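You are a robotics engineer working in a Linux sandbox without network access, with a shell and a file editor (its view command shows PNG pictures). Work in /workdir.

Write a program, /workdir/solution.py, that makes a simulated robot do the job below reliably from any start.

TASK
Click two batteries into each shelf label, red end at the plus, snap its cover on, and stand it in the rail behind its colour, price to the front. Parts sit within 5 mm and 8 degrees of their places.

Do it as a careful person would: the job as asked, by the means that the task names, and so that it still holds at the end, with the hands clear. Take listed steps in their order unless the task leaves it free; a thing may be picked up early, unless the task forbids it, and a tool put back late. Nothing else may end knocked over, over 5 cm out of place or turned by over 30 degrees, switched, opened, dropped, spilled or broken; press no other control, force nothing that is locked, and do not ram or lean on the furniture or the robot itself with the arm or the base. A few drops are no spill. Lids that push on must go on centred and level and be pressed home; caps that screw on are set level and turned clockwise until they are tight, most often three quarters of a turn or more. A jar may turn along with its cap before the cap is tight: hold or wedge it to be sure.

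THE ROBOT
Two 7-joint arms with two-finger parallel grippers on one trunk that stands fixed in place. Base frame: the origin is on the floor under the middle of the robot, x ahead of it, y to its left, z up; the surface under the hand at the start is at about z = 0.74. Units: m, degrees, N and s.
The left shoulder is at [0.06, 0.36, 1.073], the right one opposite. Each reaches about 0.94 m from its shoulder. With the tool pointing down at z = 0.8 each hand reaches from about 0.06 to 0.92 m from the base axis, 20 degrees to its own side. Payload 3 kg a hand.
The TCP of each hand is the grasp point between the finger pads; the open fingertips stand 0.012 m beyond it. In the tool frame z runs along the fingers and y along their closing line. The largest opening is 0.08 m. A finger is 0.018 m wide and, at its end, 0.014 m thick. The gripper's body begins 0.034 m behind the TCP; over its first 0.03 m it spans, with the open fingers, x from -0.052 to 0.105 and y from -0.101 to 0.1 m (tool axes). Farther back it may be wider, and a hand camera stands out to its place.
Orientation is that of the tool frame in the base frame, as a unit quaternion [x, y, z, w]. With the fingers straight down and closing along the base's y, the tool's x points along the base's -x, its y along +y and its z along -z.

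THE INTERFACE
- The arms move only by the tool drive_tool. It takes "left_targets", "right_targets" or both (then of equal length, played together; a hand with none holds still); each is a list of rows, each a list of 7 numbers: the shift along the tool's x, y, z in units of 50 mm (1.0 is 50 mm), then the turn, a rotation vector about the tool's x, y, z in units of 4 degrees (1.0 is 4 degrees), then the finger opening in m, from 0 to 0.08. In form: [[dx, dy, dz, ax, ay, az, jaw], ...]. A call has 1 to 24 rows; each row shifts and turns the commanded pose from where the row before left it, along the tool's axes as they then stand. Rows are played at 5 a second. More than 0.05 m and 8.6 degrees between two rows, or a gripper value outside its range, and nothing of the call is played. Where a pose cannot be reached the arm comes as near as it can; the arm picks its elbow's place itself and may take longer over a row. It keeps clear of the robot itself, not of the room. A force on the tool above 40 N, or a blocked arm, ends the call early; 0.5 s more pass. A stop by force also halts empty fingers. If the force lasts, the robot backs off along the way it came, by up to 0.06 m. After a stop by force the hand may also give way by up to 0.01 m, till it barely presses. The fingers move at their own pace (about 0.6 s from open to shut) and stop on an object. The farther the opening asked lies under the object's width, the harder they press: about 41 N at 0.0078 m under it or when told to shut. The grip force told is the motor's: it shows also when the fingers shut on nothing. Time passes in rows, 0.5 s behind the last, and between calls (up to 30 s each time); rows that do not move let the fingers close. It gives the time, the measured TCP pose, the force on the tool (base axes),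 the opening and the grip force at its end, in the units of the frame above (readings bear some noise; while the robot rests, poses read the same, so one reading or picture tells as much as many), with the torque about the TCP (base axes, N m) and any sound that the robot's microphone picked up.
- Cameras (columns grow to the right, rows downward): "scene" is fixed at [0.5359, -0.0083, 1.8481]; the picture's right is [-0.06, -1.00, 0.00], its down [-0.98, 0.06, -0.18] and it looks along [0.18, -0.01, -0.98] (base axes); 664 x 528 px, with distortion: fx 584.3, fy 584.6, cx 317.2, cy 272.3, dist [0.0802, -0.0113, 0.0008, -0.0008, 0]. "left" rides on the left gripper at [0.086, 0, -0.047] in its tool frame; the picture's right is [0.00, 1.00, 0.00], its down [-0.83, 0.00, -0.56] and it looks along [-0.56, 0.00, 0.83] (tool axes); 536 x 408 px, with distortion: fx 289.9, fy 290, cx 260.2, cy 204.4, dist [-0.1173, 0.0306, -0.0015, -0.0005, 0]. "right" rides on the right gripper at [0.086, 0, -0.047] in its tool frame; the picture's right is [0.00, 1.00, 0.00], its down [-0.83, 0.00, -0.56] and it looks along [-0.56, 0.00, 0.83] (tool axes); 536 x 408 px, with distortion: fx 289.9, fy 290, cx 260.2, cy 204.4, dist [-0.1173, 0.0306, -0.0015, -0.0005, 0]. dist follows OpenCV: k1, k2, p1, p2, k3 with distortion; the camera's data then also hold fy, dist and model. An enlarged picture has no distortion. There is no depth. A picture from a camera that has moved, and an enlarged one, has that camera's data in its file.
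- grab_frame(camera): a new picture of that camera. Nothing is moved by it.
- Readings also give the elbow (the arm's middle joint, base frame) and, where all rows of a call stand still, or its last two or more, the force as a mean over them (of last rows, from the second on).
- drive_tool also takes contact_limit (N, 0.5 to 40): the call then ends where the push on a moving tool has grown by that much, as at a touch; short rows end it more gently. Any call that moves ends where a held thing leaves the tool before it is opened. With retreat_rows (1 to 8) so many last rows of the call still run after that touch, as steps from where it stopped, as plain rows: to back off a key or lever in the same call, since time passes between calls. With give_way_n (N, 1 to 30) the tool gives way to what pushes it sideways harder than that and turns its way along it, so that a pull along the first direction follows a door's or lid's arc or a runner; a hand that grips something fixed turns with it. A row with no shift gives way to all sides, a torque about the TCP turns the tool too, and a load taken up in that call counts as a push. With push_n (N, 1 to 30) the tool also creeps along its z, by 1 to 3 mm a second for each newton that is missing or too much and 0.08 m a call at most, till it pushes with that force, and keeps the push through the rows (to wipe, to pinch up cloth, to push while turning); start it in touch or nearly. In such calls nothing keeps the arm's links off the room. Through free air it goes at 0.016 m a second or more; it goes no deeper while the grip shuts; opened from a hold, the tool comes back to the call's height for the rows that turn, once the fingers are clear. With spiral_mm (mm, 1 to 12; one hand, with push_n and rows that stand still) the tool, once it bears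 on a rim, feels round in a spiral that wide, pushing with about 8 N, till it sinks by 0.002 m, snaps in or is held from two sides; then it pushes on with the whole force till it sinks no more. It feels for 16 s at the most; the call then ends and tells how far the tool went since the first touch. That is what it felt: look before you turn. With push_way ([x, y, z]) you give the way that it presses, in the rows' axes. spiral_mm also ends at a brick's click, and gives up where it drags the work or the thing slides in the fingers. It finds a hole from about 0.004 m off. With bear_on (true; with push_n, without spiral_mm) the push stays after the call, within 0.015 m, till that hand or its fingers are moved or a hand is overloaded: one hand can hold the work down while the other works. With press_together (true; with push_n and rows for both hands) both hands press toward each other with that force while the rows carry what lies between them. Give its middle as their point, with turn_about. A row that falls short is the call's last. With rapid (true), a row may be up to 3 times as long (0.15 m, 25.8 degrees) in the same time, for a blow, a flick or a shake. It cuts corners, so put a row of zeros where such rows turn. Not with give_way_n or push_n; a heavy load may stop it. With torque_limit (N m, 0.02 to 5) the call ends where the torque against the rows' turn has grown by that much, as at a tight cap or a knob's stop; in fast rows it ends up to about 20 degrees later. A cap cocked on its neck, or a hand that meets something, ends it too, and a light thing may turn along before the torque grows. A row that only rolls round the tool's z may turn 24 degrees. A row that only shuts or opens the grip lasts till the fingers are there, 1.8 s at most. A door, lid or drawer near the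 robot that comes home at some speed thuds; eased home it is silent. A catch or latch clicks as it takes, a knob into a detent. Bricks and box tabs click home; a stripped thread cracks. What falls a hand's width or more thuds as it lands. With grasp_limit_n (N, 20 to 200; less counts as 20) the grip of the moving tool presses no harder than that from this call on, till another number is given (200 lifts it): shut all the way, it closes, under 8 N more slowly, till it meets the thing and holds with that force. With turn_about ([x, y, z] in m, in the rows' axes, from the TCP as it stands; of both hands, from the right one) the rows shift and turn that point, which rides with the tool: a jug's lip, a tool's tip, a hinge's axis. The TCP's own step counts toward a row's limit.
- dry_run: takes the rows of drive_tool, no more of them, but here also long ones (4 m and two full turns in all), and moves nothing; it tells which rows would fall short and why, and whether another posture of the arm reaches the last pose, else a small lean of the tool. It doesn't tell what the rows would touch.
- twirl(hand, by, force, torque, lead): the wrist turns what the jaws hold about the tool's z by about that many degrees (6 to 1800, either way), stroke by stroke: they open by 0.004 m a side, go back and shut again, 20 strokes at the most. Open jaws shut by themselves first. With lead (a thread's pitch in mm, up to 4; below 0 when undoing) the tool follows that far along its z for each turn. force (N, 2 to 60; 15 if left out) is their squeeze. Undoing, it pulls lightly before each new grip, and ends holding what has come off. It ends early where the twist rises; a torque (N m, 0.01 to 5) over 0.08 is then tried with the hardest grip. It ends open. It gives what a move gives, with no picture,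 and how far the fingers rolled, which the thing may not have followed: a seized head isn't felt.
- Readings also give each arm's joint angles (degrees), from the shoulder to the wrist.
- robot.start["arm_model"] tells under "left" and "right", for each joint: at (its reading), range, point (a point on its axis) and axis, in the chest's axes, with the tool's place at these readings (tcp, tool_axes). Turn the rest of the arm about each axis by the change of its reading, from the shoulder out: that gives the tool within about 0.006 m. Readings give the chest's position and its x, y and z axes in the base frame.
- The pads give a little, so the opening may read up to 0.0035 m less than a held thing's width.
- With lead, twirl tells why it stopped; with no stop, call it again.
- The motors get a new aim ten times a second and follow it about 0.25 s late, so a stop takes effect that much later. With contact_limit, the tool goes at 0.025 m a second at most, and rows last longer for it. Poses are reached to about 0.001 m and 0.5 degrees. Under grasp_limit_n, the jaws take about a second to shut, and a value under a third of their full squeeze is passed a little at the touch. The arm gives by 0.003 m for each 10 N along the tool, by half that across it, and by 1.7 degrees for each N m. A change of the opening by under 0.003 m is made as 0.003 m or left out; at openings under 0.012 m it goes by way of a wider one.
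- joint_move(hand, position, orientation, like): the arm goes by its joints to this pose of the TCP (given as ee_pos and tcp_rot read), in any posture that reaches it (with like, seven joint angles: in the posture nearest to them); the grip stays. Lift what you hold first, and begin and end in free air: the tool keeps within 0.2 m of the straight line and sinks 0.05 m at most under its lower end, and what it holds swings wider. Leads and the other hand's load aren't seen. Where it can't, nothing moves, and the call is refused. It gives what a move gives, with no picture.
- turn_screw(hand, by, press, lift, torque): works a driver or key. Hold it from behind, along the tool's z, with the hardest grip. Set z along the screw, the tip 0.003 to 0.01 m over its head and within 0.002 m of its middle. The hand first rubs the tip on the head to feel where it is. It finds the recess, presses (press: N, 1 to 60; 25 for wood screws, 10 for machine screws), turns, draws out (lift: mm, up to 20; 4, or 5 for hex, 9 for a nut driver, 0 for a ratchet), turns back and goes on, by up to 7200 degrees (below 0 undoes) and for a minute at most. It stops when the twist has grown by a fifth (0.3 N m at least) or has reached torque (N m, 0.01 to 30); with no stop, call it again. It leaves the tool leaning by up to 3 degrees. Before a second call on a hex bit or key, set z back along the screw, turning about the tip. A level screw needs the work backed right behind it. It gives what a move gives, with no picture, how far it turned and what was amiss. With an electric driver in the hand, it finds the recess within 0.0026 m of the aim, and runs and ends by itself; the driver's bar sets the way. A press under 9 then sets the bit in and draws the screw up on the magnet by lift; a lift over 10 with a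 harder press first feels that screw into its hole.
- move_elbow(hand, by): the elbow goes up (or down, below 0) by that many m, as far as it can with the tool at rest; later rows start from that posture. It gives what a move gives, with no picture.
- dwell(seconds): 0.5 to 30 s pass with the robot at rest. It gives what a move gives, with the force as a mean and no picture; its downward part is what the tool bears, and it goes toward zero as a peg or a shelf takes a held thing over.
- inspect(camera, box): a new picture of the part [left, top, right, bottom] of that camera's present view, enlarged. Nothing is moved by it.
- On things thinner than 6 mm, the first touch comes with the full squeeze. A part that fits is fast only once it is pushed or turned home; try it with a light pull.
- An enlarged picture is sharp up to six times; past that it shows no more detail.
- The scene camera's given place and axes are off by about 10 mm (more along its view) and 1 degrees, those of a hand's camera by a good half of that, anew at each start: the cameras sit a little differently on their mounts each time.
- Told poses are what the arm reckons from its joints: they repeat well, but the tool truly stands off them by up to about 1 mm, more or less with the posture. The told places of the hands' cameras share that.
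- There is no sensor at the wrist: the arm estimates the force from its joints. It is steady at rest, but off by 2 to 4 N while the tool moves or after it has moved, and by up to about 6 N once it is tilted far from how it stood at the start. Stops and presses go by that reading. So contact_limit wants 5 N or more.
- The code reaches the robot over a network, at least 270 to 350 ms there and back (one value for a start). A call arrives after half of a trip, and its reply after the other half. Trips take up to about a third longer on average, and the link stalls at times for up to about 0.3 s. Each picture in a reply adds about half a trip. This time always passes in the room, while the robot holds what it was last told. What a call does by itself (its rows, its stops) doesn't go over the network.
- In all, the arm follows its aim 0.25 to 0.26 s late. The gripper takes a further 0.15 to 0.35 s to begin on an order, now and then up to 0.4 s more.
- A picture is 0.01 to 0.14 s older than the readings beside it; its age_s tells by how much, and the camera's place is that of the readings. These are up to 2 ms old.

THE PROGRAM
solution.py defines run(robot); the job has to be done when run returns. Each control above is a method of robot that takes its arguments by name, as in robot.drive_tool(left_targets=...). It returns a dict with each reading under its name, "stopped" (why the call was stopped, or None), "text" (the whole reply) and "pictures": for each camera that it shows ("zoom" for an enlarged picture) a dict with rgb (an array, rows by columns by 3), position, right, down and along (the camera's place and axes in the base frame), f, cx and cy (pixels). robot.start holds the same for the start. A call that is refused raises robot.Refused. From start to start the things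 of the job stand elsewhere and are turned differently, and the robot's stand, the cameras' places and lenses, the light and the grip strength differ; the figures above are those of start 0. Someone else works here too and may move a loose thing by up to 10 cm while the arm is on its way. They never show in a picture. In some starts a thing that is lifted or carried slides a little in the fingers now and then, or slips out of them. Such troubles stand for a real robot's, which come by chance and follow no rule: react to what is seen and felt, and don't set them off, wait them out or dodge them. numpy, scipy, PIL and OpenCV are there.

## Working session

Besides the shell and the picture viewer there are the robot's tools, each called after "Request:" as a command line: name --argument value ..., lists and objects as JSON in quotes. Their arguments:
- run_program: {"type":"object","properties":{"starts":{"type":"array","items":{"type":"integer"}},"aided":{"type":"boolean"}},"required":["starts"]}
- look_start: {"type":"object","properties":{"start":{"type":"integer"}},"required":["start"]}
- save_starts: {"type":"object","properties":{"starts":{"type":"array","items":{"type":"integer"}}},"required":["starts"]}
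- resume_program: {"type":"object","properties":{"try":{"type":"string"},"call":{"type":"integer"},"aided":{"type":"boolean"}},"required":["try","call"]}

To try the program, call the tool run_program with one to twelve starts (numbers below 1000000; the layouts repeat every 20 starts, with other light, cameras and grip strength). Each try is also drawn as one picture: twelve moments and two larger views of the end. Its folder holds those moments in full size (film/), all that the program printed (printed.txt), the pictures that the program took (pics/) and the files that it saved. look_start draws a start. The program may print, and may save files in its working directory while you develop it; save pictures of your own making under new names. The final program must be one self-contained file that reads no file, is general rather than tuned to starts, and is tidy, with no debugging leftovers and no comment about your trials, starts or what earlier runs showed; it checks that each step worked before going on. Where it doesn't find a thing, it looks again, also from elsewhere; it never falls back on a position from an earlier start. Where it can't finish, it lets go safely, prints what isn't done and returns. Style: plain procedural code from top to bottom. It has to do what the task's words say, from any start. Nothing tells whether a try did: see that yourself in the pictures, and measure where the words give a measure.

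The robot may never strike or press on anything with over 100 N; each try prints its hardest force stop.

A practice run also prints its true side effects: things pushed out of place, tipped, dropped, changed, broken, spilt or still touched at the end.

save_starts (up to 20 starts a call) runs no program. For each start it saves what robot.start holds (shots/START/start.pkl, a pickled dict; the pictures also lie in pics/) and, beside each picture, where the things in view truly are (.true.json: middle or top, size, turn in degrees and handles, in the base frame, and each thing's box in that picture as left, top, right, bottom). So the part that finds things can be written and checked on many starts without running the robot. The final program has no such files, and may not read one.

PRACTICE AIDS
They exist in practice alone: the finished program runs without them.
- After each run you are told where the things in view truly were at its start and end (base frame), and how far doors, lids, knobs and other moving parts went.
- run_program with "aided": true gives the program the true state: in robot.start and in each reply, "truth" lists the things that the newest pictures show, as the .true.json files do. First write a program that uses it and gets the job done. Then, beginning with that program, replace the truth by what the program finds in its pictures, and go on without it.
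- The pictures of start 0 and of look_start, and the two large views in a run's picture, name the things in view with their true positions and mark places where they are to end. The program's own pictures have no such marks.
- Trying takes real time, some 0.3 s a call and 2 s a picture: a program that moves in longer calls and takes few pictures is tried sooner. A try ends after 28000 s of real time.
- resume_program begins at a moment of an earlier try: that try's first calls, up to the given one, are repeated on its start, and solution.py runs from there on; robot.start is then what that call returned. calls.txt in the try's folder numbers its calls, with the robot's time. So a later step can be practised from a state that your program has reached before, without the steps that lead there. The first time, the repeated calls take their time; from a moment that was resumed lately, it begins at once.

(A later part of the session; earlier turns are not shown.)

```bash
cd /workdir/dev; cat src/00_head.py src/10_models.py
```

```text
"""Put batteries and covers on three shelf labels and stand them in the rail.

Parts are found by fitting small edge models to the hand cameras' pictures.
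A label is laid where both arms reach it; the left hand brings its batteries
and the right hand its cover. The left hand then passes it to the right hand,
which stands it in the pocket behind the tag of its colour.

Lengths are in metres, angles in degrees, and poses are 4 x 4 matrices.
"""
import cv2
import numpy as np
from numpy.linalg import inv, norm
from scipy.optimize import least_squares
from scipy.spatial.transform import Rotation

COLOURS = ("pink", "yellow", "teal")
TONES = COLOURS + ("red", "blue", "grey", "green")

# A label's frame lies in the middle of its price face: x runs to the bare
# tongue, y to the plus marks and z out of the battery side.
PLATE = (0.076, 0.059, 0.008)
BAYS = (-0.0185, 0.0025)
COVER = (0.0537, 0.0586, 0.014)
COVER_X = -0.008
BATTERY_LENGTH = 0.044
BATTERY_RADIUS = 0.00525
RED_LENGTH = 0.0125
BATTERY_REST = 0.0058     # a battery lies this far over its seat before it clicks
COVER_REST = 0.0015       # the same for a cover
CRADLE_AXIS = 0.0132      # heights over the board
TAG_HEIGHT = 0.0125
POCKET_DEPTH = 0.015
POCKET_X = 0.026          # from the middle of a tag to the middle of its pocket
BOARD_TOP = 0.748         # first guess, from the given table height
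FINGERTIP = 0.012         # from the TCP to the end of the fingers
GAPE = 0.008              # the fingers open this much wider than what they take
RELEASE = 0.005           # and this much to let it go
FOUND = 0.65              # the share of a model's edges that has to show in a picture


class Record:
    """A bundle of named values."""

    def __init__(self, **fields):
        self.__dict__.update(fields)


class Setback(Exception):
    """A step did not work out; the scene has to be looked at again."""


S = Record()              # the robot, its hands and what is known of the scene


# ------------------------------------------------------------------ geometry

def frame(x=0.0, y=0.0, z=0.0, yaw=0.0, pitch=0.0, roll=0.0):
    pose = np.eye(4)
    pose[:3, :3] = Rotation.from_euler("ZYX", [yaw, pitch, roll], degrees=True).as_matrix()
    pose[:3, 3] = x, y, z
    return pose


def pointing(x=0.0, y=0.0, z=0.0, spin=0.0, lean=0.0):
    """A tool pose with the fingers down; a lean lowers the camera, which is at -x for no spin."""
    return frame(x, y, z, yaw=spin, pitch=180 - lean)


def nudge(step):
    """The pose of a shift and a rotation vector (radians)."""
    pose = np.eye(4)
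    pose[:3, :3] = cv2.Rodrigues(np.array(step[3:], float))[0]
    pose[:3, 3] = step[:3]
    return pose


def difference(first, second):
    """The step that leads from one pose to another, in the axes of the first."""
    between = inv(first) @ second
    return np.r_[between[:3, 3], Rotation.from_matrix(between[:3, :3]).as_rotvec()]


def alike(first, second, shift, turn):
    step = difference(first, second)
    return norm(step[:3]) < shift and np.degrees(norm(step[3:])) < turn


def carry(pose, points):
    return np.asarray(points) @ pose[:3, :3].T + pose[:3, 3]


def unit(vectors):
    return vectors / np.maximum(norm(vectors, axis=-1, keepdims=True), 1e-12)


def wrap(angle):
    return (angle + 180.0) % 360.0 - 180.0


def heading(vector):
    return np.degrees(np.arctan2(vector[1], vector[0]))


def gap(first, second):
    """How far apart two poses are, seen from above."""
    return norm(first[:2, 3] - second[:2, 3])


def box(xs, ys, zs):
    """A box as its pose and half sizes."""
    spans = np.array([xs, ys, zs], float)
    return frame(*spans.mean(axis=1)), np.abs(spans[:, 1] - spans[:, 0]) / 2


def moved(boxes, pose):
    return [(pose @ place, half) for place, half in boxes]


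def grown(boxes, margin):
    return [(place, half + margin) for place, half in boxes]


def clearance(boxes, others):
    """The narrowest gap between two sets of boxes; below 0 they overlap."""
    places = np.array([place for place, _ in others])
    halves = np.array([half for _, half in others])
    narrowest = np.inf
    for place, half in boxes:
        offsets = places[:, :3, 3] - place[:3, 3]
        turns = np.abs(place[:3, :3].T @ places[:, :3, :3])
        mine = np.abs(offsets @ place[:3, :3]) - half - np.einsum("nij,nj->ni", turns, halves)
        theirs = np.abs(np.einsum("ni,nij->nj", offsets, places[:, :3, :3])) - halves - half @ turns
        narrowest = min(narrowest, np.c_[mine, theirs].max(axis=1).min())
    return narrowest


def hidden(points, eye, boxes):
    """Which points have one of the boxes between them and the eye."""
    result = np.zeros(len(points), bool)
    for place, half in boxes:
        start = (points - place[:3, 3]) @ place[:3, :3]
        ray = (eye - points) @ place[:3, :3] + 1e-12
        near, far = (-half - start) / ray, (half - start) / ray
        enter = np.maximum(np.minimum(near, far).max(axis=1), 0.0)
        result |= enter < np.minimum(np.maximum(near, far).min(axis=1), 1.0)
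    return result


def finger_boxes(opening):
    boxes = []
    for side in (-1, 1):
        for half_x, ys, zs in ((0.009, (0.0, 0.014), (-0.007, FINGERTIP)),
                               (0.0095, (0.008, 0.021), (-0.015, -0.007)),
                               (0.0105, (0.012, 0.026), (-0.040, -0.015))):
            boxes.append(box((-half_x, half_x), side * (opening / 2 + np.array(ys)), zs))
    return boxes


def palm_boxes():
    return [box((-0.025, 0.025), (-0.101, 0.101), (-0.09, -0.034)),
            box((-0.052, 0.105), (-0.025, 0.025), (-0.08, -0.034))]


# -------------------------------------------------------------------- models
# A model has boxes, which hide things, and points along its edges. An edge
# point shows when its "front" face looks at the camera and its "back" face
# looks away; its tone then lies on the inner side of the edge only.

EDGE = np.dtype([(name, float, 3) for name in ("point", "along", "out", "front", "back")]
                + [("tone", int), ("rounding", float)])


def edge(start, end, out, front, back, tone):
    start, end = np.array(start, float), np.array(end, float)
    count = max(1, int(norm(end - start) / 0.0025))
    points = np.zeros(count, EDGE)
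    points["point"] = start + np.outer(np.arange(1, count + 1) / (count + 1), end - start)
    points["along"], points["out"] = unit(end - start), unit(np.array(out, float))
    points["front"], points["back"], points["tone"] = front, back, TONES.index(tone)
    return points


def rectangle(xs, ys):
    return np.array([(xs[0], ys[0]), (xs[1], ys[0]), (xs[1], ys[1]), (xs[0], ys[1])])


def prism(outline, low, high, tone):
    """The edges of a convex solid of one tone; its outline runs anticlockwise."""
    following = np.roll(outline, -1, axis=0)
    sides = unit(np.cross(np.c_[following - outline, np.zeros(len(outline))], (0, 0, 1)))
    up = np.array([0.0, 0.0, 1.0])
    edges = []
    for a, b, side, next_side in zip(outline, following, sides, np.roll(sides, -1, axis=0)):
        for start, end, other in (((*a, high), (*b, high), up), ((*a, low), (*b, low), -up),
                                  ((*b, low), (*b, high), next_side)):
            edges += [edge(start, end, side + other, side, other, tone),
                      edge(start, end, side + other, other, side, tone)]
    return Record(edges=np.concatenate(edges), boxes=[])


def patch(xs, ys, z, tone, facing=1, hole=False):
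    """A printed rectangle of this tone, or a hole in a face of this tone."""
    outline = rectangle(xs, ys)
    normal = np.array([0, 0, facing])
    edges = [edge((*a, z), (*b, z), np.cross((*(b - a), 0), (0, 0, -1 if hole else 1)),
                  normal, -normal, tone)
             for a, b in zip(outline, np.roll(outline, -1, axis=0))]
    return Record(edges=np.concatenate(edges), boxes=[])


def placed(model, pose):
    edges = model.edges.copy()
    edges["point"] = carry(pose, edges["point"])
    for name in ("along", "out", "front", "back"):
        edges[name] = edges[name] @ pose[:3, :3].T
    return Record(edges=edges, boxes=moved(model.boxes, pose))


def joined(models, boxes=()):
    return Record(edges=np.concatenate([model.edges for model in models]),
                  boxes=[each for model in models for each in model.boxes] + list(boxes))


def slab(size, tone, rounding):
    x, y, top = size[0] / 2 - rounding, size[1] / 2 - rounding, size[2] - rounding
    model = prism(rectangle((-x, x), (-y, y)), rounding, top, tone)
    model.edges["rounding"] = rounding
    model.boxes = grown([box((-x, x), (-y, y), (rounding, top))], 0.6 * rounding)
    return model


def cover_model():
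    return slab(COVER, "grey", 0.0005)


def battery_model():
    """The frame lies in the battery's middle, with x towards the red end."""
    angles = np.radians(np.arange(0, 360, 18))
    ring = 1.004 * BATTERY_RADIUS * np.c_[np.cos(angles), np.sin(angles)]
    end = BATTERY_LENGTH / 2
    core = [box((-0.0036, 0.0036), (-0.0036, 0.0036), (0.0002 - end, end - 0.0002))]
    return placed(joined([prism(ring, -end, end - RED_LENGTH, "blue"),
                          prism(ring, end - RED_LENGTH, end, "red")],
                         core + moved(core, frame(yaw=45))), frame(pitch=90))


def battery_seat(bay):
    return frame(BAYS[bay], 0, PLATE[2] + BATTERY_RADIUS, yaw=90)


def cover_seat():
    return frame(COVER_X, 0, PLATE[2])


def label_model(colour, filled=(), covered=False):
    top = PLATE[2]
    parts = [slab(PLATE, colour, 0.0015),
             patch((-0.033, 0.021), (-0.0246, 0.0246), 0, colour, facing=-1, hole=True)]
    if covered:
        return joined(parts + [placed(cover_model(), cover_seat())])
    ribs = [box((-0.0325, 0.0165), (side * 0.023, side * 0.027), (top, 0.015))
            for side in (-1, 1)]
    for bay, x in enumerate(BAYS):
        ribs += [box((x + side * 0.0055, x + side * 0.009), (y - 0.003, y + 0.003), (top, 0.0145))
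                 for side in (-1, 1) for y in (-0.0155, 0.0155)]
        if bay in filled:
            parts.append(placed(battery_model(), battery_seat(bay)))
        else:
            strip = (x - 0.004, x + 0.004)
            parts += [patch(strip, (-0.021, 0.021), top, colour, hole=True),
                      patch(strip, (0.008, 0.021), top, "red")]
    return joined(parts, grown(ribs, 0.0004))


def tag_model(colour):
    """The frame lies in the middle of a rail's tag, with x towards its pocket."""
    xs, ys = (-0.010, 0.010), (-0.032, 0.032)
    rail = [box((-0.014, 0.066), (-0.055, 0.055), (-TAG_HEIGHT, -0.001)),
            box((POCKET_X - 0.009, POCKET_X + 0.009), (-0.036, 0.036), (-0.001, POCKET_DEPTH))]
    return joined([patch(xs, ys, 0, colour), patch(xs, ys, 0, "grey", hole=True)], rail)
```

```bash
cd /workdir/dev; cat src/20_vision.py src/30_motion.py
```

```text
# -------------------------------------------------------------------- vision

def ramp(values, low, high):
    return np.clip((values - low) / (high - low), 0.0, 1.0)


def tone_maps(rgb):
    """For each pixel, how well it fits each of TONES, from 0 to 1."""
    hue = cv2.cvtColor(rgb, cv2.COLOR_RGB2HSV)[..., 0]
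    peak = rgb.max(axis=2) + 6
    strength = (peak - 6 - rgb.min(axis=2)) / peak
    greenness = (rgb[..., 1] - (rgb[..., 0] + rgb[..., 2]) / 2) / peak

    def band(middle, half, weakest):
        inside = 1 - ramp(np.abs(wrap(hue - middle)), half - 3, half + 3)
        return inside * ramp(strength, weakest - 0.05, weakest + 0.05)

    grey = (1 - ramp(greenness, 0.08, 0.14)) * (1 - ramp(strength, 0.25, 0.35))
    return np.dstack([band(320, 27, 0.22), band(55, 15, 0.48), band(189, 16, 0.34),
                      band(3, 15, 0.45), band(228, 22, 0.40), grey,
                      band(138, 35, 0.13) * ramp(greenness, 0.08, 0.14)])


def white_balance(rgb):
    """Channel gains that give the green board its usual tint, if it is in view."""
    smooth = cv2.GaussianBlur(rgb.astype(np.float32), (0, 0), 1.5)
    board = smooth[tone_maps(smooth)[..., TONES.index("green")] > 0.8]
    if len(board) < 2000:
        return np.ones(3, np.float32)
    tint = np.median(board, axis=0)
    return (np.array([0.735, 1.0, 0.87]) * tint[1] / tint).astype(np.float32)


def camera_pose(picture):
    pose = frame(*picture["position"])
    axes = np.array([picture["right"], picture["down"], picture["along"]]).T
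    pose[:3, :3] = Rotation.from_matrix(axes).as_matrix()
    return pose


def make_view(picture, camera, gains, blockers=()):
    rgb = cv2.GaussianBlur(picture["rgb"].astype(np.float32), (0, 0), 0.8) * gains
    return Record(rgb=rgb, tones=tone_maps(rgb), camera=camera, blockers=list(blockers),
                  f=picture["f"], centre=np.array([picture["cx"], picture["cy"]]),
                  dist=np.array(picture.get("dist", (0, 0))[:2]))


def project(view, points):
    local = (points - view.camera[:3, 3]) @ view.camera[:3, :3]
    flat = local[..., :2] / np.maximum(local[..., 2:], 1e-4)
    spread = np.minimum((flat ** 2).sum(axis=-1, keepdims=True), 2.0)
    return flat * (1 + view.dist[0] * spread + view.dist[1] * spread ** 2) * view.f + view.centre


def in_picture(view, pixels, margin=0):
    size = np.array(view.rgb.shape[1::-1])
    return ((pixels >= margin) & (pixels <= size - 1 - margin)).all(axis=-1)


def tones_at(view, pixels, tone=slice(None)):
    columns = np.clip(np.rint(pixels[..., 0]), 0, view.rgb.shape[1] - 1).astype(int)
    rows = np.clip(np.rint(pixels[..., 1]), 0, view.rgb.shape[0] - 1).astype(int)
    return view.tones[rows, columns, tone]


def top_view(view, xs, ys, z):
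    """The tone maps on a level grid; what the camera does not see is zero."""
    points = np.stack(np.meshgrid(xs, ys, [z], indexing="ij"), axis=-1).reshape(-1, 3)
    pixels = project(view, points)
    seen = in_picture(view, pixels)
    seen[seen] = ~hidden(points[seen], view.camera[:3, 3], view.blockers)
    return (tones_at(view, pixels) * seen[:, None]).reshape(len(xs), len(ys), -1)


def showing_edges(camera, blockers, model, pose):
    """The edge points that show, with their outward directions across the line of sight."""
    eye = carry(inv(pose), camera[:3, 3])
    sight = eye - model.edges["point"]
    edges = model.edges[((sight * model.edges["front"]).sum(axis=1) > 0)
                        & ((sight * model.edges["back"]).sum(axis=1) < 0)]
    across = unit(np.cross(eye - edges["point"], edges["along"]))
    across *= np.sign((across * edges["out"]).sum(axis=1, keepdims=True))
    edges["point"] += across * edges["rounding"][:, None]
    seen = ~hidden(edges["point"], eye, model.boxes + moved(blockers, inv(pose)))
    return edges[seen], across[seen] @ pose[:3, :3].T


def match_edges(view, model, pose, reach):
    """Look for each edge point in the picture, up to reach from where it should be."""
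    edges, across = showing_edges(view.camera, view.blockers, model, pose)
    points = carry(pose, edges["point"])
    pixels = project(view, points)
    inside = in_picture(view, pixels, 6)
    edges, across, points, pixels = edges[inside], across[inside], points[inside], pixels[inside]
    if len(edges) < 8:
        return None
    normals = unit(across @ view.camera[:3, :2])
    scale = view.f / np.median((points - view.camera[:3, 3]) @ view.camera[:3, 2])
    width, span = int(np.clip(0.001 * scale, 3, 7)), int(max(2, reach * scale))

    steps = np.arange(-span - width, span + width) + 0.5
    line = pixels[:, None] + steps[None, :, None] * normals[:, None]
    sums = np.cumsum(np.pad(tones_at(view, line, edges["tone"][:, None]), ((0, 0), (1, 0))), axis=1)
    contrast = (2 * sums[:, width:-width] - sums[:, :-2 * width] - sums[:, 2 * width:]) / width
    best = (contrast * (1 - 0.3 * np.linspace(-1, 1, 2 * span + 1) ** 2)).argmax(axis=1)
    found = contrast[np.arange(len(best)), best] > 0.3

    # The edge lies where the colour is halfway between those of its two sides.
    offsets = (best - span).astype(float)
    for _ in range(2):
        line = pixels[:, None] + (offsets[:, None] + np.linspace(-width, width, 13))[..., None] * normals[:, None]
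        colours = cv2.remap(view.rgb, line.astype(np.float32), None, cv2.INTER_LINEAR,
                            borderMode=cv2.BORDER_REPLICATE)
        inner, outer = colours[:, :3].mean(axis=1), colours[:, -3:].mean(axis=1)
        share = ((colours.mean(axis=1) - outer) * (inner - outer)).sum(axis=1)
        share /= ((inner - outer) ** 2).sum(axis=1) + 1e-6
        offsets += np.clip((share - 0.5) * 2 * width * 13 / 12, -width / 3, width / 3)
    return Record(points=edges["point"], normals=normals, found=found,
                  pixels=pixels + offsets[:, None] * normals, noise=max(0.6, 0.00025 * scale))


def misfit(view, match, pose):
    """How far each matched point lies from its edge, in units of the noise."""
    errors = project(view, carry(pose, match.points)) - match.pixels
    return (errors * match.normals).sum(axis=1) / match.noise


def softened(errors):
    """Errors for a least squares fit in which outliers count little."""
    return np.sign(errors) * np.sqrt(np.log1p(errors ** 2))


def fit(views, model, guess, shifts, turns, reach=0.004):
    """Fit a model near a guess that is sure to within these shifts and turns (its own axes).

    Returns the pose and the share of its edge points that agree with the pictures.
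    """
    spread = np.maximum(np.r_[shifts, np.radians(turns)], 1e-6)
    step = np.zeros(6)
    for reach_now in (reach, reach / 2, 0.0015, 0.001):
        matches = [match_edges(view, model, guess @ nudge(step * spread), reach_now) for view in views]
        if any(match is None or match.found.sum() < 8 for match in matches):
            return guess, 0.0
        slack = max(1.0, reach_now / 0.0015)

        def errors(trial):
            pose = guess @ nudge(trial * spread)
            off = [misfit(view, match, pose)[match.found] for view, match in zip(views, matches)]
            return np.r_[0.5 * softened(np.concatenate(off) / slack), trial]

        step = least_squares(errors, step, method="lm", xtol=1e-4, ftol=1e-4).x
    pose = guess @ nudge(step * spread)
    return pose, np.mean([agreement(view, model, pose) for view in views])


def agreement(view, model, pose):
    """The share of edge points that are where they should be; up to half may be out of sight."""
    match = match_edges(view, model, pose, 0.001)
    if match is None:
        return 0.0
    good = match.found & (np.abs(misfit(view, match, pose)) < 2.5)
    return good.sum() / max(len(good), len(showing_edges(view.camera, [], model, pose)[0]) / 2)


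def search(view, model, rest, middle, radius, count):
    """The best few poses of a model that lies on the board like rest, turned any way."""
    cell, margin = 0.0015, 50
    reach = int(radius / cell)
    grid = cell * np.arange(-reach - margin, reach + margin + 1)
    eye, level = view.camera[:3, 3], S.board_top + 0.008
    tones = cv2.GaussianBlur(top_view(view, middle[0] + grid, middle[1] + grid, level), (0, 0), 0.8)
    windows = np.lib.stride_tricks.sliding_window_view(tones, (2 * reach + 1,) * 2, axis=(0, 1))
    yaws = np.arange(0, 360, 6)
    scores = np.zeros((len(yaws), 2 * reach + 1, 2 * reach + 1))
    for score, yaw in zip(scores, yaws):
        pose = frame(*middle[:2], S.board_top, yaw) @ rest
        edges, across = showing_edges(view.camera, [], model, pose)
        for sign in (1, -1):
            rays = carry(pose, edges["point"]) - sign * 0.0022 * across - eye
            spots = eye[:2] + rays[:, :2] * (level - eye[2]) / rays[:, 2:] - middle[:2]
            cells = np.clip(np.rint(spots / cell).astype(int) + margin, 0, 2 * margin)
            score += sign * windows[cells[:, 0], cells[:, 1], edges["tone"]].mean(axis=0)
    poses = []
    while len(poses) < count and scores.max() > 0.25:
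        turn, row, column = np.unravel_index(scores.argmax(), scores.shape)
        poses.append(frame(middle[0] + (row - reach) * cell, middle[1] + (column - reach) * cell,
                           S.board_top, yaws[turn]) @ rest)
        similar = np.abs(wrap(yaws - yaws[turn])) < 25
        scores[similar, max(0, row - 8):row + 9, max(0, column - 8):column + 9] = 0
    return poses



# -------------------------------------------------------------------- motion

def note(reply):
    """Keep the readings of a reply, and tell whether its call was stopped."""
    for hand in S.hands:
        hand.pose = frame(*reply[hand.name + "_ee_pos"])
        hand.pose[:3, :3] = Rotation.from_quat(reply[hand.name + "_tcp_rot"]).as_matrix()
        hand.width = reply[hand.name + "_gripper_width"]
        hand.push = reply[hand.name + "_wrist_force"][2]
        hand.joints = np.array(reply[hand.name + "_joint angles"])
    S.snapped |= "snap" in reply.get("text", "")
    return bool(reply.get("stopped"))


def bearing(hand, pose):
    """A tool's lean (a level rotation vector), its spin, and the wrist's twist from its middle."""
    axis = np.cross((0, 0, -1), pose[:3, 2])
    lean = unit(axis) * np.arctan2(norm(axis), -pose[2, 2])
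    middle = heading(pose[:3, 3] - hand.shoulder) - 45 * hand.side
    twist = wrap(heading(-cv2.Rodrigues(-lean)[0] @ pose[:3, 0]) - middle)
    return lean, middle + twist, twist


def ease(hand, pose):
    """How easily the arm takes a pose: 1 and more is comfortable, below 0 is out of reach."""
    stretch = norm(carry(pose, (0, 0, -0.21)) - hand.shoulder)
    return min((0.805 - stretch) / 0.04, (150 - abs(bearing(hand, pose)[2])) / 25)


def rows_between(hand, start, goal, stride):
    """Rows along a straight line, turning the way that stays inside the wrist's range."""
    first, last = (np.r_[pose[:3, 3], lean, spin] for pose in (start, goal)
                   for lean, spin, _ in [bearing(hand, pose)])
    span = last - first
    count = int(max(norm(span[:3]) / stride, (np.degrees(norm(span[3:6])) + abs(span[6])) / 8)) + 1
    poses = [nudge(each[:6]) @ pointing(spin=each[6]) for each in np.linspace(first, last, count + 1)]
    steps = [difference(*pair) for pair in zip(poses, poses[1:])]
    return [np.r_[step[:3] / 0.05, np.degrees(step[3:]) / 4, hand.opening].tolist() for step in steps]


def drive(hand, goals, stride=0.04, rest=False, **options):
    """Go through these poses, and tell whether the arm was stopped on the way.

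    The rows start from the measured pose, so each call takes out the error of the last.
    """
    rows = []
    for start, goal in zip([hand.pose] + goals, goals):
        if not alike(start, goal, 1e-6, 1e-3):
            rows += rows_between(hand, start, goal, stride)
    rows += [[0, 0, 0, 0, 0, 0, hand.opening]] * (2 if rest else 0)
    hand.parked = False
    for first in range(0, len(rows), 24):
        if note(S.robot.drive_tool(**{hand.name + "_targets": rows[first:first + 24]}, **options)):
            return True
    return False


def move(hand, *goals, stride=0.04, rest=False):
    if drive(hand, list(goals), stride, rest):
        raise Setback(f"the {hand.name} arm was stopped on its way")
    if not alike(hand.pose, goals[-1], 0.015, 6):
        raise Setback(f"the {hand.name} arm did not get where it should")


def raised(pose, height):
    """A pose lifted to at least this height over the board."""
    return frame(z=max(0.0, S.board_top + height - pose[2, 3])) @ pose


def travel(hand, goal):
    """Go to a pose over the lying things, and over upright labels near the way."""
    way = np.linspace(hand.pose[:2, 3], goal[:2, 3], 20)
    high = any(norm(way - label.pose[:2, 3], axis=1).min() < 0.11
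               for label in S.labels if upright(label) and label is not hand.load)
    height = 0.135 if high else 0.067
    move(hand, raised(hand.pose, height), raised(goal, height), goal,
         stride=0.025 if hand.load else 0.045, rest=True)


def feel_to(hand, goal, way=(0, 0, -1), distance=0.025):
    """Close in on a pose along this way, gently; tells how far short a touch has ended it."""
    way = np.array(way, float)
    before = frame(*-distance * way) @ goal
    for _ in range(3):
        if not alike(hand.pose, before, 0.0015, 0.8):
            move(hand, before, stride=0.02)
    for short, stride in ((0.008, 0.005), (0.002, 0.0025), (0.0, 0.0025)):
        if drive(hand, [frame(*-short * way) @ goal], stride, contact_limit=8):
            break
    return (goal[:3, 3] - hand.pose[:3, 3]) @ way


def grip(hand, opening):
    hand.opening = min(opening, 0.08)
    note(S.robot.drive_tool(**{hand.name + "_targets": [[0, 0, 0, 0, 0, 0, hand.opening]]}))


def park(hand):
    """Take a hand out of the way, and its arm back to an ordinary posture."""
    if hand.parked:
        return
    goal = pointing(0.42, 0.43 * hand.side, S.board_top + 0.24)
    move(hand, raised(hand.pose, 0.135), goal)
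    if np.abs(hand.joints - hand.first_joints)[[2, 4]].max() > 30:
        note(S.robot.joint_move(hand=hand.name, position=goal[:3, 3].tolist(),
                                orientation=Rotation.from_matrix(goal[:3, :3]).as_quat().tolist(),
                                like=hand.first_joints.tolist()))
    hand.parked = True


def make_room_for(hand):
    park(S.left if hand is S.right else S.right)
```

```bash
cd /workdir/dev; cat src/40_scene.py
```

```text
# --------------------------------------------------------------------- scene
# A thing has a pose, a model, the ways it can lie on the board ("rests") and
# the ways to take it from above ("grasps", each with the width it has there).

def new_battery(pose=None):
    return Record(name="battery", tone="blue", pose=pose, model=battery_model(),
                  rests=[frame(z=CRADLE_AXIS), frame(z=BATTERY_RADIUS)],
                  grasps=[(frame(roll=roll) @ pointing(z=0.0096, spin=spin), 2 * BATTERY_RADIUS)
                          for roll in (0, 8, -8) for spin in (0, 180)])


def new_cover(pose=None):
    return Record(name="cover", tone="grey", pose=pose, model=cover_model(), rests=[frame()],
                  grasps=[(pointing(z=0.016, spin=spin), COVER[1 if spin % 180 == 0 else 0])
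                          for spin in (0, 180, 90, 270)])


def new_label(colour):
    tag = Record(name=f"{colour} tag", tone=colour, pose=None, model=tag_model(colour),
                 rests=[frame(z=TAG_HEIGHT)])
    return Record(name=f"{colour} label", tone=colour, pose=None, model=label_model(colour),
                  rests=[frame()], tag=tag, filled=[], covered=False, done=False,
                  grasps=[(pointing(x, 0, 0.0143, spin), PLATE[1])
                          for x in (0.003, -0.012, 0.018) for spin in (180, 0)])


def standing_pose(label):
    return label.tag.pose @ frame(POCKET_X - PLATE[2] / 2, 0, PLATE[0] / 2 - 0.0005, pitch=90)


def upright(label):
    return label.pose is not None and label.pose[2, 0] < -0.8


def known_things():
    things = S.labels + [label.tag for label in S.labels] + S.batteries + S.covers
    return [thing for thing in things if thing.pose is not None]


def obstacles(*ignored):
    return S.cradles + [each for thing in known_things() if thing not in ignored
                        for each in moved(thing.model.boxes, thing.pose)]


def look(hand, *things):
    """A view from a hand's camera; it is enlarged round the given things, if there are any."""
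    if hand.load:
        hand.load.pose = hand.pose @ hand.hold
    camera = hand.pose @ hand.mount
    if things:
        points = np.vstack([carry(thing.pose, thing.model.edges["point"]) for thing in things])
        pixels = project(Record(**{**vars(hand.whole), "camera": camera}), points)
        size = np.array(hand.whole.rgb.shape[1::-1])
        low = np.clip(pixels.min(axis=0) - 35, 0, size - 100)
        high = np.clip(pixels.max(axis=0) + 35, low + 100, size)
        reply = S.robot.inspect(camera=hand.name, box=[int(each) for each in (*low, *high)])
        picture = reply["pictures"]["zoom"]
    else:
        picture = S.robot.grab_frame(camera=hand.name)["pictures"][hand.name]
    if hand.gains is None:
        hand.gains = white_balance(picture["rgb"])
    view = make_view(picture, camera, hand.gains,
                     grown(moved(finger_boxes(hand.width), hand.pose), 0.0015))
    view.hand, view.tool = hand, hand.pose
    return view


def past(view, boxes):
    """The same view, knowing that these boxes hide what is behind them."""
    return Record(**{**vars(view), "blockers": view.blockers + grown(boxes, 0.001)})


def measure(views, thing, guess):
    """Fit a thing near a guess. It is taken to lie on the board, unless it clearly does not."""
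    tilt = 6 if len(views) > 1 else 1
    pose, share = fit(views, thing.model, guess, (0.01, 0.01, 0.006),
                      (0 if thing.name == "battery" else tilt, tilt, 8))
    best = pose, share, share
    for rest in thing.rests:
        eye, level = views[-1].camera[:3, 3], S.board_top + rest[2, 3]
        spot = eye + (pose[:3, 3] - eye) * (eye[2] - level) / (eye[2] - pose[2, 3])
        lying = frame(*spot[:2], S.board_top, heading(pose[:3, 0])) @ rest
        if alike(pose, lying, 0.003 if len(views) > 1 else 0.012, 10):
            lying, lying_share = fit(views, thing.model, lying, (0.005, 0.005, 0), (0, 0, 5), 0.002)
            best = max(best, (lying, lying_share, lying_share + 0.15), key=lambda each: each[2])
    return best[:2]


def locate(views, thing, middle, radius):
    """The best pose of a thing that lies near middle, turned any way, and its agreement."""
    fits = [measure(views, thing, pose) for rest in thing.rests
            for pose in search(views[-1], thing.model, rest, middle, radius, 2)]
    return max(fits, key=lambda found: found[1], default=(None, 0.0))


def sight(views, thing):
    """Measure a thing that should be about where it was seen last."""
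    near = [each for other in known_things() if other is not thing and gap(other.pose, thing.pose) < 0.1
            for each in moved(other.model.boxes, other.pose)]
    views = [past(view, near) for view in views]
    pose, share = measure(views, thing, thing.pose)
    if share < 0.8:
        pose, share = max((pose, share), locate(views, thing, thing.pose[:3, 3], 0.03),
                          key=lambda found: found[1])
    if share < FOUND:
        raise Setback(f"the {thing.name} is not where it was")
    thing.pose = pose


def find_board(views):
    """The board's outline, from the largest green area in these views."""
    xs, ys = np.arange(0.2, 1.1, 0.005), np.arange(-0.95, 0.95, 0.005)
    green = np.max([top_view(view, xs, ys, S.board_top)[..., TONES.index("green")]
                    for view in views], axis=0)
    mask = cv2.morphologyEx((green > 0.6).astype(np.uint8), cv2.MORPH_OPEN, np.ones((3, 3)))
    count, regions = cv2.connectedComponents(cv2.dilate(mask, np.ones((21, 21))))
    if count < 2:
        raise Setback("the board is not in sight")
    rows, columns = np.nonzero(mask & (regions == np.bincount(regions[mask > 0]).argmax()))
    S.board = np.array([np.percentile(xs[rows], (0.3, 99.7)), np.percentile(ys[columns], (0.2, 99.8))])


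def blobs(view, tone, width):
    """The middles of patches of a tone that are at least this wide, on and round the board."""
    cell, rim, own = 0.002, 0.0 if tone == "grey" else 0.03, view.camera[1, 3]
    xs = np.arange(S.board[0, 0] - rim, S.board[0, 1] + rim, cell)
    ys = np.arange(own - 0.22, own + 0.22, cell)
    mask = top_view(view, xs, ys, S.board_top + 0.01)[..., TONES.index(tone)] > 0.5
    mask &= (ys > S.board[1, 0] - rim) & (ys < S.board[1, 1] + rim)
    mask = cv2.morphologyEx(np.pad(mask, 4).astype(np.uint8), cv2.MORPH_CLOSE, np.ones((3, 3)))
    depth = cv2.GaussianBlur(cv2.distanceTransform(mask, cv2.DIST_L2, 3), (0, 0), 1.0)[4:-4, 4:-4].copy()
    middles = []
    while depth.max() * cell > width / 2 and len(middles) < 12:
        row, column = np.unravel_index(depth.argmax(), depth.shape)
        middles.append(np.array([xs[row], ys[column]]))
        cv2.circle(depth, (int(column), int(row)), int((0.02 + width) / cell), 0, -1)
    return [middle for middle in middles if abs(middle[1] - own) < 0.15]


def detect(views, thing, width, radius, taken=()):
    """The poses at which such a thing shows, away from the taken boxes; the surest comes first."""
    found = []
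    for view in views:
        for middle in blobs(view, thing.tone, width):
            spot = [(frame(*middle, S.board_top + 0.01), np.full(3, 0.004))]
            if not (taken and clearance(spot, taken) < 0) and not any(
                    share > 0.85 and norm(pose[:2, 3] - middle) < radius for pose, share in found):
                found.append(locate([view], thing, middle, radius))
    poses = []
    for pose, share in sorted(found, key=lambda each: -each[1]):
        if share > FOUND and all(gap(pose, other) > width + 0.005 for other in poses):
            poses.append(pose)
    return poses


def read_rail(views):
    """Find the tags; the labels that stand behind them go with them."""
    for label in S.labels:
        for pose in detect(views, label.tag, 0.008, 0.03)[:1]:
            label.tag.pose = pose @ frame(yaw=0 if pose[0, 0] > 0 else 180)
        if label.done:
            label.pose = standing_pose(label)


def read_scene(views):
    """Find the rail, the labels and the loose parts in the views of a survey."""
    for view in views:
        view.camera = view.tool @ view.hand.mount
    read_rail(views)
    for label in S.labels:
        if not label.done and label is not S.right.load:
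            label.pose = next(iter(detect(views, label, 0.008, 0.04)), None)
    S.batteries, S.covers = [], []
    bare = [label for label in S.labels if not label.covered]
    S.covers = [new_cover(pose) for pose in detect(views, new_cover(), 0.03, 0.025, obstacles(*bare))]
    seated = [label.pose @ battery_seat(bay) for label in bare if label.pose is not None
              for bay in label.filled]
    S.batteries = [new_battery(pose) for pose in detect(views, new_battery(), 0.004, 0.02)
                   if all(gap(pose, seat) > 0.008 for seat in seated)]


def survey(round_number):
    """Look along the whole board from above; each round has other places to look from."""
    back, aside, spin = ((0.10, 0.0, 0), (0.06, 0.04, 15), (0.13, -0.04, -15))[round_number % 3]
    x, y = S.board.mean(axis=1)
    views = []
    for hand, offset in ((S.left, 0.33), (S.left, 0.11), (S.right, -0.11), (S.right, -0.33)):
        make_room_for(hand)
        hand.opening = 0.08
        travel(hand, pointing(x - back, y + offset + aside, S.board_top + 0.2, spin))
        views.append(look(hand))
    return views


def calibrate(hand):
    """Find how the camera sits on the hand, from pictures of a label taken from several sides."""
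    labels = [label for label in S.labels if label.pose is not None]
    if not labels:
        raise Setback("no label is in sight")
    label = min(labels, key=lambda each: norm(each.pose[:3, 3] - hand.shoulder))
    way = label.pose[:3, 3] - hand.shoulder
    outward = frame(*label.pose[:3, 3], yaw=heading(way),
                    pitch=np.interp(norm(way[:2]), (0.5, 0.78), (14, -16)))
    make_room_for(hand)
    sightings = []
    for spin, lean, distance in ((0, 0, 0.17), (0, -18, 0.085), (0, 18, 0.09), (80, 0, 0.07), (-80, 0, 0.07)):
        travel(hand, outward @ frame(pitch=-lean) @ pointing(z=distance, spin=spin))
        view = look(hand, label)
        guesses = search(view, label.model, frame(), label.pose[:3, 3], 0.03, 2)
        pose, share = max((fit([view], label.model, guess, (0.01,) * 3, (2, 2, 8)) for guess in guesses),
                          key=lambda found: found[1], default=(None, 0.0))
        if share < FOUND:
            raise Setback(f"the {label.name} is not where it was")
        sightings.append((view, match_edges(view, label.model, pose, 0.001)))

    def errors(steps):
        off = [steps[:3] / 0.02, steps[3:6] / 0.05]
        for view, match in sightings:
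            view.camera = view.tool @ hand.mount @ nudge(steps[:6])
            off.append(softened(misfit(view, match, pose @ nudge(steps[6:]))[match.found]))
        return np.concatenate(off)

    steps = least_squares(errors, np.zeros(12), x_scale=0.001).x
    errors(steps)
    label.pose = pose @ nudge(steps[6:])
    if min(agreement(view, label.model, label.pose) for view, _ in sightings) < 0.45:
        raise Setback(f"the {label.name} has moved between two pictures")
    hand.mount = hand.mount @ nudge(steps[:6])
    hand.level = label.pose[2, 3]
    S.board_top = np.mean([each.level for each in S.hands if each.level])
```

```bash
cd /workdir/dev; cat src/50_steps.py; cat hooks.py
```

```text
# ------------------------------------------------------------------ handling

def fit_for(hand, pose, opening, others):
    """How well a hand can work at a pose, by reach and room; below 0 it cannot."""
    room = clearance(moved(finger_boxes(opening) + palm_boxes(), pose), others)
    return min(1.0, ease(hand, pose), room / 0.003)


def best_way(things, seats, hands, grasps=None):
    """The hand and grasp that best take one of these things to one of these seats."""
    best = Record(score=-np.inf, margin=-np.inf)
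    for thing in things:
        others = obstacles(thing)
        for hand in hands:
            for order, (grasp, width) in enumerate(grasps or thing.grasps):
                goal = thing.pose @ grasp
                taking = fit_for(hand, goal, width + GAPE, others)
                for seat in seats if taking > best.score else ():
                    margin = min(taking, fit_for(hand, seat @ grasp, width + RELEASE, others))
                    spins = [bearing(hand, pose)[1] for pose in (hand.pose, goal, seat @ grasp)]
                    effort = (gap(thing.pose, seat) + norm(goal[:3, 3] - hand.shoulder)
                              + np.abs(np.diff(spins)).sum() / 3000
                              + 40 * (2 + goal[2, 2] + (seat @ grasp)[2, 2]) / 3 + order / 200)
                    if margin - effort > best.score:
                        best = Record(score=margin - effort, margin=margin, hand=hand, thing=thing,
                                      grasp=grasp, width=width, seat=seat)
    return best


def viewpoint(goal, aside=0.0):
    """From here the camera sees what lies at a goal, also past what the hand holds."""
    return frame(z=0.055) @ goal @ frame(-0.025, aside)


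def examine(hand, thing, goal):
    """Measure a thing from two sides."""
    hand.opening = 0.08
    views = []
    for aside in (0.045 * np.sign((hand.shoulder - goal[:3, 3]) @ goal[:3, 1]), 0.0):
        travel(hand, viewpoint(goal, aside))
        views.append(look(hand, thing))
    sight(views, thing)


def pick_up(things, seats, hands, grasps=None):
    """Take the thing that is best brought to one of the seats; returns the way chosen."""
    way = best_way(things, seats, hands, grasps)
    for _ in range(3):
        if way.margin < 0:
            raise Setback(f"no hand can take the {things[0].name}")
        hand, thing, goal = way.hand, way.thing, way.thing.pose @ way.grasp
        make_room_for(hand)
        examine(hand, thing, goal)
        way = best_way([thing], seats, hands, grasps)
        if way.margin >= 0 and way.hand is hand and alike(goal, thing.pose @ way.grasp, 0.02, 20):
            break
    else:
        raise Setback(f"the {thing.name} does not stay in one place")
    take(hand, thing, way.grasp, way.width, (0, 0, -1))
    move(hand, frame(z=0.02) @ hand.pose, stride=0.008)
    return way


def take(hand, thing, grasp, width, way):
    hand.opening = width + GAPE
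    if feel_to(hand, thing.pose @ grasp, way) > 0.002:
        raise Setback(f"the fingers met something on the way to the {thing.name}")
    grip(hand, 0.0)
    if not width - 0.004 < hand.width < width + 0.002:
        grip(hand, width + GAPE)
        raise Setback(f"the fingers did not close on the {thing.name}")
    hand.load, hand.hold, hand.span, hand.origin = thing, inv(grasp), width, thing.pose


def check_load(hand, view):
    """Measure how the held thing sits between the fingers."""
    thing = hand.load
    if hand.width < hand.span - 0.005:
        raise Setback(f"the {thing.name} has slipped out")
    pose, share = fit([view], placed(thing.model, hand.hold), view.tool,
                      (0.003, 0.0003, 0.001), (0.3, 3, 0.3))
    if share < 0.5:
        raise Setback(f"the {thing.name} does not sit in the fingers as it should")
    hand.hold = inv(view.tool) @ pose @ hand.hold
    thing.pose = view.tool @ hand.hold


def let_go(hand):
    hand.load.pose = hand.pose @ hand.hold
    hand.load = None
    grip(hand, hand.span + RELEASE)


def set_down(hand, seat):
    """Lower the held thing to just over its seat, and let it go there."""
    thing, goal = hand.load, frame(z=0.0008) @ seat @ inv(hand.hold)
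    if ease(hand, goal) < 0 or feel_to(hand, goal) > 0.003:
        raise Setback(f"the {thing.name} cannot be set down")
    let_go(hand)
    thing.pose = seat
    move(hand, frame(z=0.016) @ hand.pose, stride=0.006)


def press_home(hand, home, way_in):
    """Press with shut fingers towards their pose at home, harder each time, until there is a snap."""
    hand.opening = 0.0
    move(hand, frame(z=way_in + 0.003) @ home, rest=True)
    unloaded = hand.push
    drive(hand, [frame(z=-0.004) @ home], 0.0012)
    for _ in range(6):
        if S.snapped or hand.push - unloaded > 28:
            break
        drive(hand, [frame(z=hand.pose[2, 3] - home[2, 3] - 0.0022) @ home], 0.0012)
    drive(hand, [frame(z=0.02) @ hand.pose], 0.008)


def recover():
    """Lift the hands, and put back what they still hold."""
    for hand in S.hands:
        if hand.load and hand.width < hand.span - 0.005:
            hand.load = None
        if not hand.parked:
            drive(hand, [raised(hand.pose, 0.067)], 0.015)
        if hand.load and hand.origin is not None:
            travel(hand, viewpoint(hand.origin @ inv(hand.hold)))
            feel_to(hand, frame(z=0.001) @ hand.origin @ inv(hand.hold))
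            let_go(hand)
            drive(hand, [raised(hand.pose, 0.067)], 0.015)


# ------------------------------------------------------------------- the job

def comfort(place, others):
    """How well a label at this place suits the work on it; below 0 it does not."""
    zone = [box((-0.060, 0.045), (-0.052, 0.052), (0.002, 0.045)),
            box((-0.125, 0.110), (-0.108, 0.108), (0.045, 0.1))]
    margins = [clearance(moved(zone, place), others) / 0.01,
               min(*(place[:2, 3] - S.board[:, 0]), *(S.board[:, 1] - place[:2, 3])) / 0.03 - 1.7,
               ease(S.right, place @ pointing(z=0.02))]
    margins += [ease(S.left, place @ pointing(z=0.02, spin=spin)) for spin in (90, 180, 270)]
    return min(margins)


def clear_place_for(label):
    """The best way to lay a label where both hands can work on it."""
    others = obstacles(label)
    places = [frame(x, y, S.board_top, yaw)
              for x in np.arange(S.board[0, 0] + 0.06, S.board[0].mean(), 0.02)
              for y in np.arange(S.board[1].mean() - 0.16, S.board[1].mean() + 0.22, 0.02)
              for yaw in (90, 60, 120)]
    comforts = [comfort(place, others) for place in places]
    merits = [min(each, 1.5) - gap(place, label.pose) - abs(heading(place[:3, 0]) - 90) / 100
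              for each, place in zip(comforts, places)]
    for index in np.argsort(merits)[::-1][:60]:
        way = best_way([label], [places[index]], S.hands)
        if way.margin > 0.3 and comforts[index] > 0.2:
            return way
    return None


def choose_label():
    """The label to work on next, laid out for the work if need be."""
    labels = [label for label in S.labels if not label.done and label.pose is not None]
    labels.sort(key=lambda label: (-len(label.filled) - label.covered, -label.pose[1, 3]))
    for label in labels:
        if comfort(label.pose, obstacles(label)) >= 0:
            return label
        way = clear_place_for(label)
        if way:
            way = pick_up([label], [way.seat], S.hands)
            travel(way.hand, viewpoint(way.seat @ way.grasp))
            check_load(way.hand, look(way.hand, label))
            set_down(way.hand, way.seat)
            return label
    raise Setback("no label can be laid out")


def add_part(label, parts, seats, top, way_in):
    """Lay one of the loose parts over a seat of the label, and press it home."""
    if not parts:
        raise Setback("a part is not in sight")
    S.snapped = False
    way = pick_up(parts, [label.pose @ frame(z=way_in) @ seat for seat in seats], S.hands)
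    hand, part, seat = way.hand, way.thing, inv(label.pose) @ way.seat
    travel(hand, viewpoint(way.seat @ way.grasp))
    view = look(hand, part, label)
    check_load(hand, view)
    sight([view], label)
    set_down(hand, label.pose @ seat)
    home = pointing(*part.pose[:2, 3], label.pose[2, 3] + top + FINGERTIP, bearing(hand, hand.pose)[1])
    press_home(hand, home, way_in)
    if not S.snapped:
        raise Setback(f"the {part.name} did not snap in")
    parts.remove(part)
    return hand, home


def add_battery(label):
    bay = min({0, 1} - set(label.filled))
    seats = [battery_seat(bay) @ frame(roll=roll) for roll in (0, 8, -8)]
    hand, home = add_part(label, S.batteries, seats, PLATE[2] + 2 * BATTERY_RADIUS, BATTERY_REST)
    label.filled.append(bay)
    check_label(hand, label, home)


def add_cover(label):
    seats = [cover_seat() @ frame(yaw=yaw) for yaw in (0, 180)]
    hand, home = add_part(label, S.covers, seats, PLATE[2] + COVER[2], COVER_REST)
    label.covered = True
    check_label(hand, label, home)


def check_label(hand, label, home):
    label.model = label_model(label.tone, label.filled, label.covered)
    hand.opening = 0.08
    travel(hand, viewpoint(home))
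    sight([look(hand, label)], label)


def head_grasp(label):
    """How the right hand holds a label for the rail; it leans more the farther it has to reach."""
    distance = norm(standing_pose(label)[:2, 3] - S.right.shoulder[:2])
    lean = np.interp(distance, (0.72, 0.77, 0.81, 0.87), (12, 15, 22, 33))
    return frame(-0.029, 0, 0.006, pitch=-90) @ pointing(lean=lean)


def hand_over(label):
    """The left hand lifts the label and tips it, and the right hand takes it by its head."""
    left, right = S.hands
    meeting = frame(min(label.pose[0, 3], label.tag.pose[0, 3] - 0.13), label.pose[1, 3],
                    S.board_top + 0.12, yaw=90, pitch=55)
    pick_up([label], [label.pose], [left], label.grasps[:1])
    travel(left, meeting @ inv(left.hold))
    label.pose, grasp = left.pose @ left.hold, head_grasp(label)
    right.opening = 0.08
    travel(right, meeting @ grasp @ frame(z=-0.06))
    view = past(look(right, label), moved(finger_boxes(left.width), left.pose))
    label.pose, share = fit([view], label.model, label.pose, (0.005,) * 3, (3, 5, 3), 0.006)
    if share < FOUND:
        raise Setback(f"the {label.name} is not in the left hand as it should be")
    take(right, label, grasp, PLATE[1], (label.pose @ grasp)[:3, 2])
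    left.load, right.origin = None, None
    grip(left, PLATE[1] + 2 * GAPE)
    move(left, left.pose @ frame(z=-0.08), stride=0.02)
    park(left)


def stand_in_rail(label):
    """Find the rail again from well in front of it, then lower the label into its pocket."""
    hand = S.right
    move(hand, frame(*-0.07 * label.tag.pose[:2, 0], 0.09) @ standing_pose(label) @ inv(hand.hold),
         stride=0.025, rest=True)
    view = look(hand)
    read_rail([past(view, moved(label.model.boxes, label.pose))])
    goal = standing_pose(label) @ inv(hand.hold)
    move(hand, frame(*-0.04 * label.tag.pose[:2, 0], 0.04) @ goal, frame(z=0.028) @ goal,
         stride=0.02, rest=True)
    view = look(hand, label, label.tag)
    check_load(hand, view)
    sight([view], label.tag)
    if feel_to(hand, frame(z=0.001) @ standing_pose(label) @ inv(hand.hold), distance=0.02) > 0.003:
        raise Setback(f"the {label.name} does not go into its pocket")
    let_go(hand)
    move(hand, hand.pose @ frame(z=-0.025), stride=0.008)
    hand.opening = 0.08
    move(hand, hand.pose @ frame(z=-0.025), rest=True)
    view = look(hand, label, label.tag)
    sight([view], label.tag)
    label.pose, share = fit([past(view, moved(label.tag.model.boxes, label.tag.pose))], label.model,
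                            standing_pose(label), (0.003,) * 3, (2, 4, 2))
    if share < FOUND or not alike(label.pose, standing_pose(label), 0.0045, 7):
        raise Setback(f"the {label.name} does not stand as it should")
    label.done = True


def begin(robot):
    S.robot, S.snapped, S.board_top = robot, False, BOARD_TOP
    S.left, S.right = S.hands = [
        Record(name=name, side=side, shoulder=np.array([0.06, 0.36 * side, 1.073]), opening=0.08,
               load=None, parked=False, level=None, gains=None)
        for name, side in (("left", 1), ("right", -1))]
    S.labels = [new_label(colour) for colour in COLOURS]
    S.batteries, S.covers, S.cradles = [], [], []
    note(robot.start)
    views = {name: make_view(picture, camera_pose(picture), white_balance(picture["rgb"]))
             for name, picture in robot.start["pictures"].items()}
    for hand in S.hands:
        hand.first_joints, hand.whole = hand.joints, views[hand.name]
        hand.mount = inv(hand.pose) @ hand.whole.camera
    find_board(views.values())


def run(robot):
    begin(robot)
    for setbacks in range(4):
        try:
            recover()
            if S.right.load:
                stand_in_rail(S.right.load)
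            views = survey(setbacks)
            find_board(views)
            read_scene(views)
            for hand in (S.right, S.left):
                if hand.level is None:
                    calibrate(hand)
                    read_scene(views)
                    S.cradles = [each for battery in S.batteries for each in moved(
                        [box((-0.012, 0.012), (-0.009, 0.009), (-CRADLE_AXIS, -0.006))], battery.pose)]
            while not all(label.done for label in S.labels):
                label = choose_label()
                while len(label.filled) < 2:
                    add_battery(label)
                if not label.covered:
                    add_cover(label)
                hand_over(label)
                stand_in_rail(label)
            break
        except Setback as setback:
            print(f"Looking again: {setback}.")
    for hand in S.hands:
        park(hand)
    for label in S.labels:
        if not label.done:
            print(f"Not done: the {label.name}.")


# ================================================================ DEV HOOKS
import pickle as _pk, time as _tm, traceback as _tb
np.set_printoptions(precision=1, suppress=True, linewidth=200)
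_D = Record(n=0, truth=[], t=0, pic=None, calls=0, sounds=[])
def _six(T): return np.r_[T[:3,3]*1000, Rotation.from_matrix(T[:3,:3]).as_euler('ZYX', degrees=True)]
_logf = open('log.txt', 'w')
def _log(*a):
    print('[%d %.0fs]' % (_D.calls, _D.t), *a, file=_logf, flush=True)
class _Robot:
    def __init__(s, r): s._r = r; s.start = r.start; s.Refused = r.Refused
    def __getattr__(s, k):
        f = getattr(s._r, k)
        def g(**kw):
            r = f(**kw); _D.calls += 1; _D.t = r.get('time', _D.t)
            if r.get('pictures'): _D.truth = r.get('truth', []); _D.pic = r['pictures']
            extra = [l[:260] for l in r['text'].split('\n') if l and not l.startswith(('left', 'right', 'chest', 'time', 'stops so'))]
            if k != 'grab_frame' and (extra or r.get('stopped') or k != 'drive_tool'): _log('  *', k, [x for x in kw if 'targets' in x], r.get('stopped'), extra)
            return r
        return g
_TN = {'battery': 'battery', 'cover': 'battery cover'}
def _vs(thing):
    if thing.pose is None: return 'none'
    name = _TN.get(thing.name, 'shelf label' if 'label' in thing.name else 'label rail')
    c = carry(thing.pose, (0, 0, 0.007 if thing.name == 'cover' else 0))
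    if name == 'shelf label': c = carry(thing.pose, (0, 0, 0.0075))
    if name == 'label rail': c = carry(thing.pose, (POCKET_X, {'pink': -0.095, 'yellow': 0, 'teal': 0.095}[thing.tone], 0.001))
    ts = [t for t in _D.truth if t['name'] == name]
    if not ts: return str(_six(thing.pose))
    t = min(ts, key=lambda t: norm(np.array(t['centre']) - c))
    return '%s err %s trueyaw %s tilt %s' % (_six(thing.pose), (c - t['centre']) * 1000, t['yaw'], t['tilt'])
def _wrap(name, after=None, before=None):
    f = globals()[name]
    def g(*a, **k):
        if before: before(*a, **k)
        r = f(*a, **k)
        if after: after(r, *a, **k)
        return r
    globals()[name] = g
def _look(view, hand, *a):
    _D.n += 1
    _pk.dump(dict(pic=list(_D.pic.values())[0], tool=view.tool, mount=hand.mount, gains=hand.gains, width=hand.width, truth=_D.truth, top=S.board_top, board=getattr(S, 'board', None),
                  hand=hand.name, call=_D.calls, hold=hand.hold if hand.load else None, things=[(t.name, t.pose) for t in known_things()]), open('v%03d.pkl' % _D.n, 'wb'))
    _log('look', _D.n, hand.name, 'q', hand.joints.round())
_wrap('look', _look)
_fits = []
_wrap('fit', lambda r, *a, **k: _fits.append(round(float(r[1]), 2)))
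_wrap('pick_up', lambda r, *a: _log('  way', r.hand.name, 'margin %.2f' % r.margin, 'grasp', _six(r.grasp), 'seat', _six(r.seat)))
_wrap('sight', lambda r, v, t: _log('  sight', t.name, _vs(t), _fits[-5:]), lambda *a: _fits.clear())
_wrap('check_load', lambda r, h, v: _log('  load', h.load.name, 'change', _six(h.hold @ inv(_D.hold)), _vs(h.load), _fits[-4:], 'w', h.width), lambda h, v: (_fits.clear(), setattr(_D, 'hold', h.hold)))
_wrap('feel_to', lambda r, h, g, *a, **k: _log('  feel short %.1f' % (r * 1000), 'off', _six(inv(g) @ h.pose), 'F', h.push))
_wrap('take', lambda r, h, t, *a: _log('  closed', h.name, t.name, h.width))
_wrap('calibrate', lambda r, h: _log('calibrated', h.name, _six(h.mount), 'level %.1f' % (h.level * 1000), _fits[-15:]))
_wrap('read_scene', lambda r, v: _log('scene board', (S.board * 1000).round().tolist(), *['\n      %s %s' % (t.name, _six(t.pose)[:4]) for t in known_things()]) if all(h.level for h in S.hands) else _log('scene', len(known_things())))
_wrap('drive', lambda r, h, *a, **k: _log('     press z %.1f F %.1f' % (h.pose[2, 3] * 1000, h.push)) if getattr(_D, 'press', 0) else None)
_wrap('press_home', lambda r, *a: setattr(_D, 'press', 0), lambda *a: setattr(_D, 'press', 1))
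for _n in ('add_battery', 'add_cover', 'hand_over', 'stand_in_rail', 'recover', 'survey'):
    _wrap(_n, None, lambda *a, _n=_n: _log('==', _n, getattr(a[0], 'name', '') if a else ''))
_wrap('stand_in_rail', lambda r, l: _log('  stands', _vs(l), 'rel', _six(inv(standing_pose(l)) @ l.pose), _fits[-1:]))
_init = Setback.__init__
def _sb(s, *a):
    _init(s, *a); _log('!! SETBACK', *a, _fits[-6:])
Setback.__init__ = _sb
_run = run
def run(robot):
    t = _tm.process_time()
    try: _run(_Robot(robot))
    except Exception:
        _log(_tb.format_exc()); print(_tb.format_exc())
    print('calls', _D.calls, 'looks', _D.n, 'time', _D.t, 'cpu %.0f' % (_tm.process_time() - t))
```

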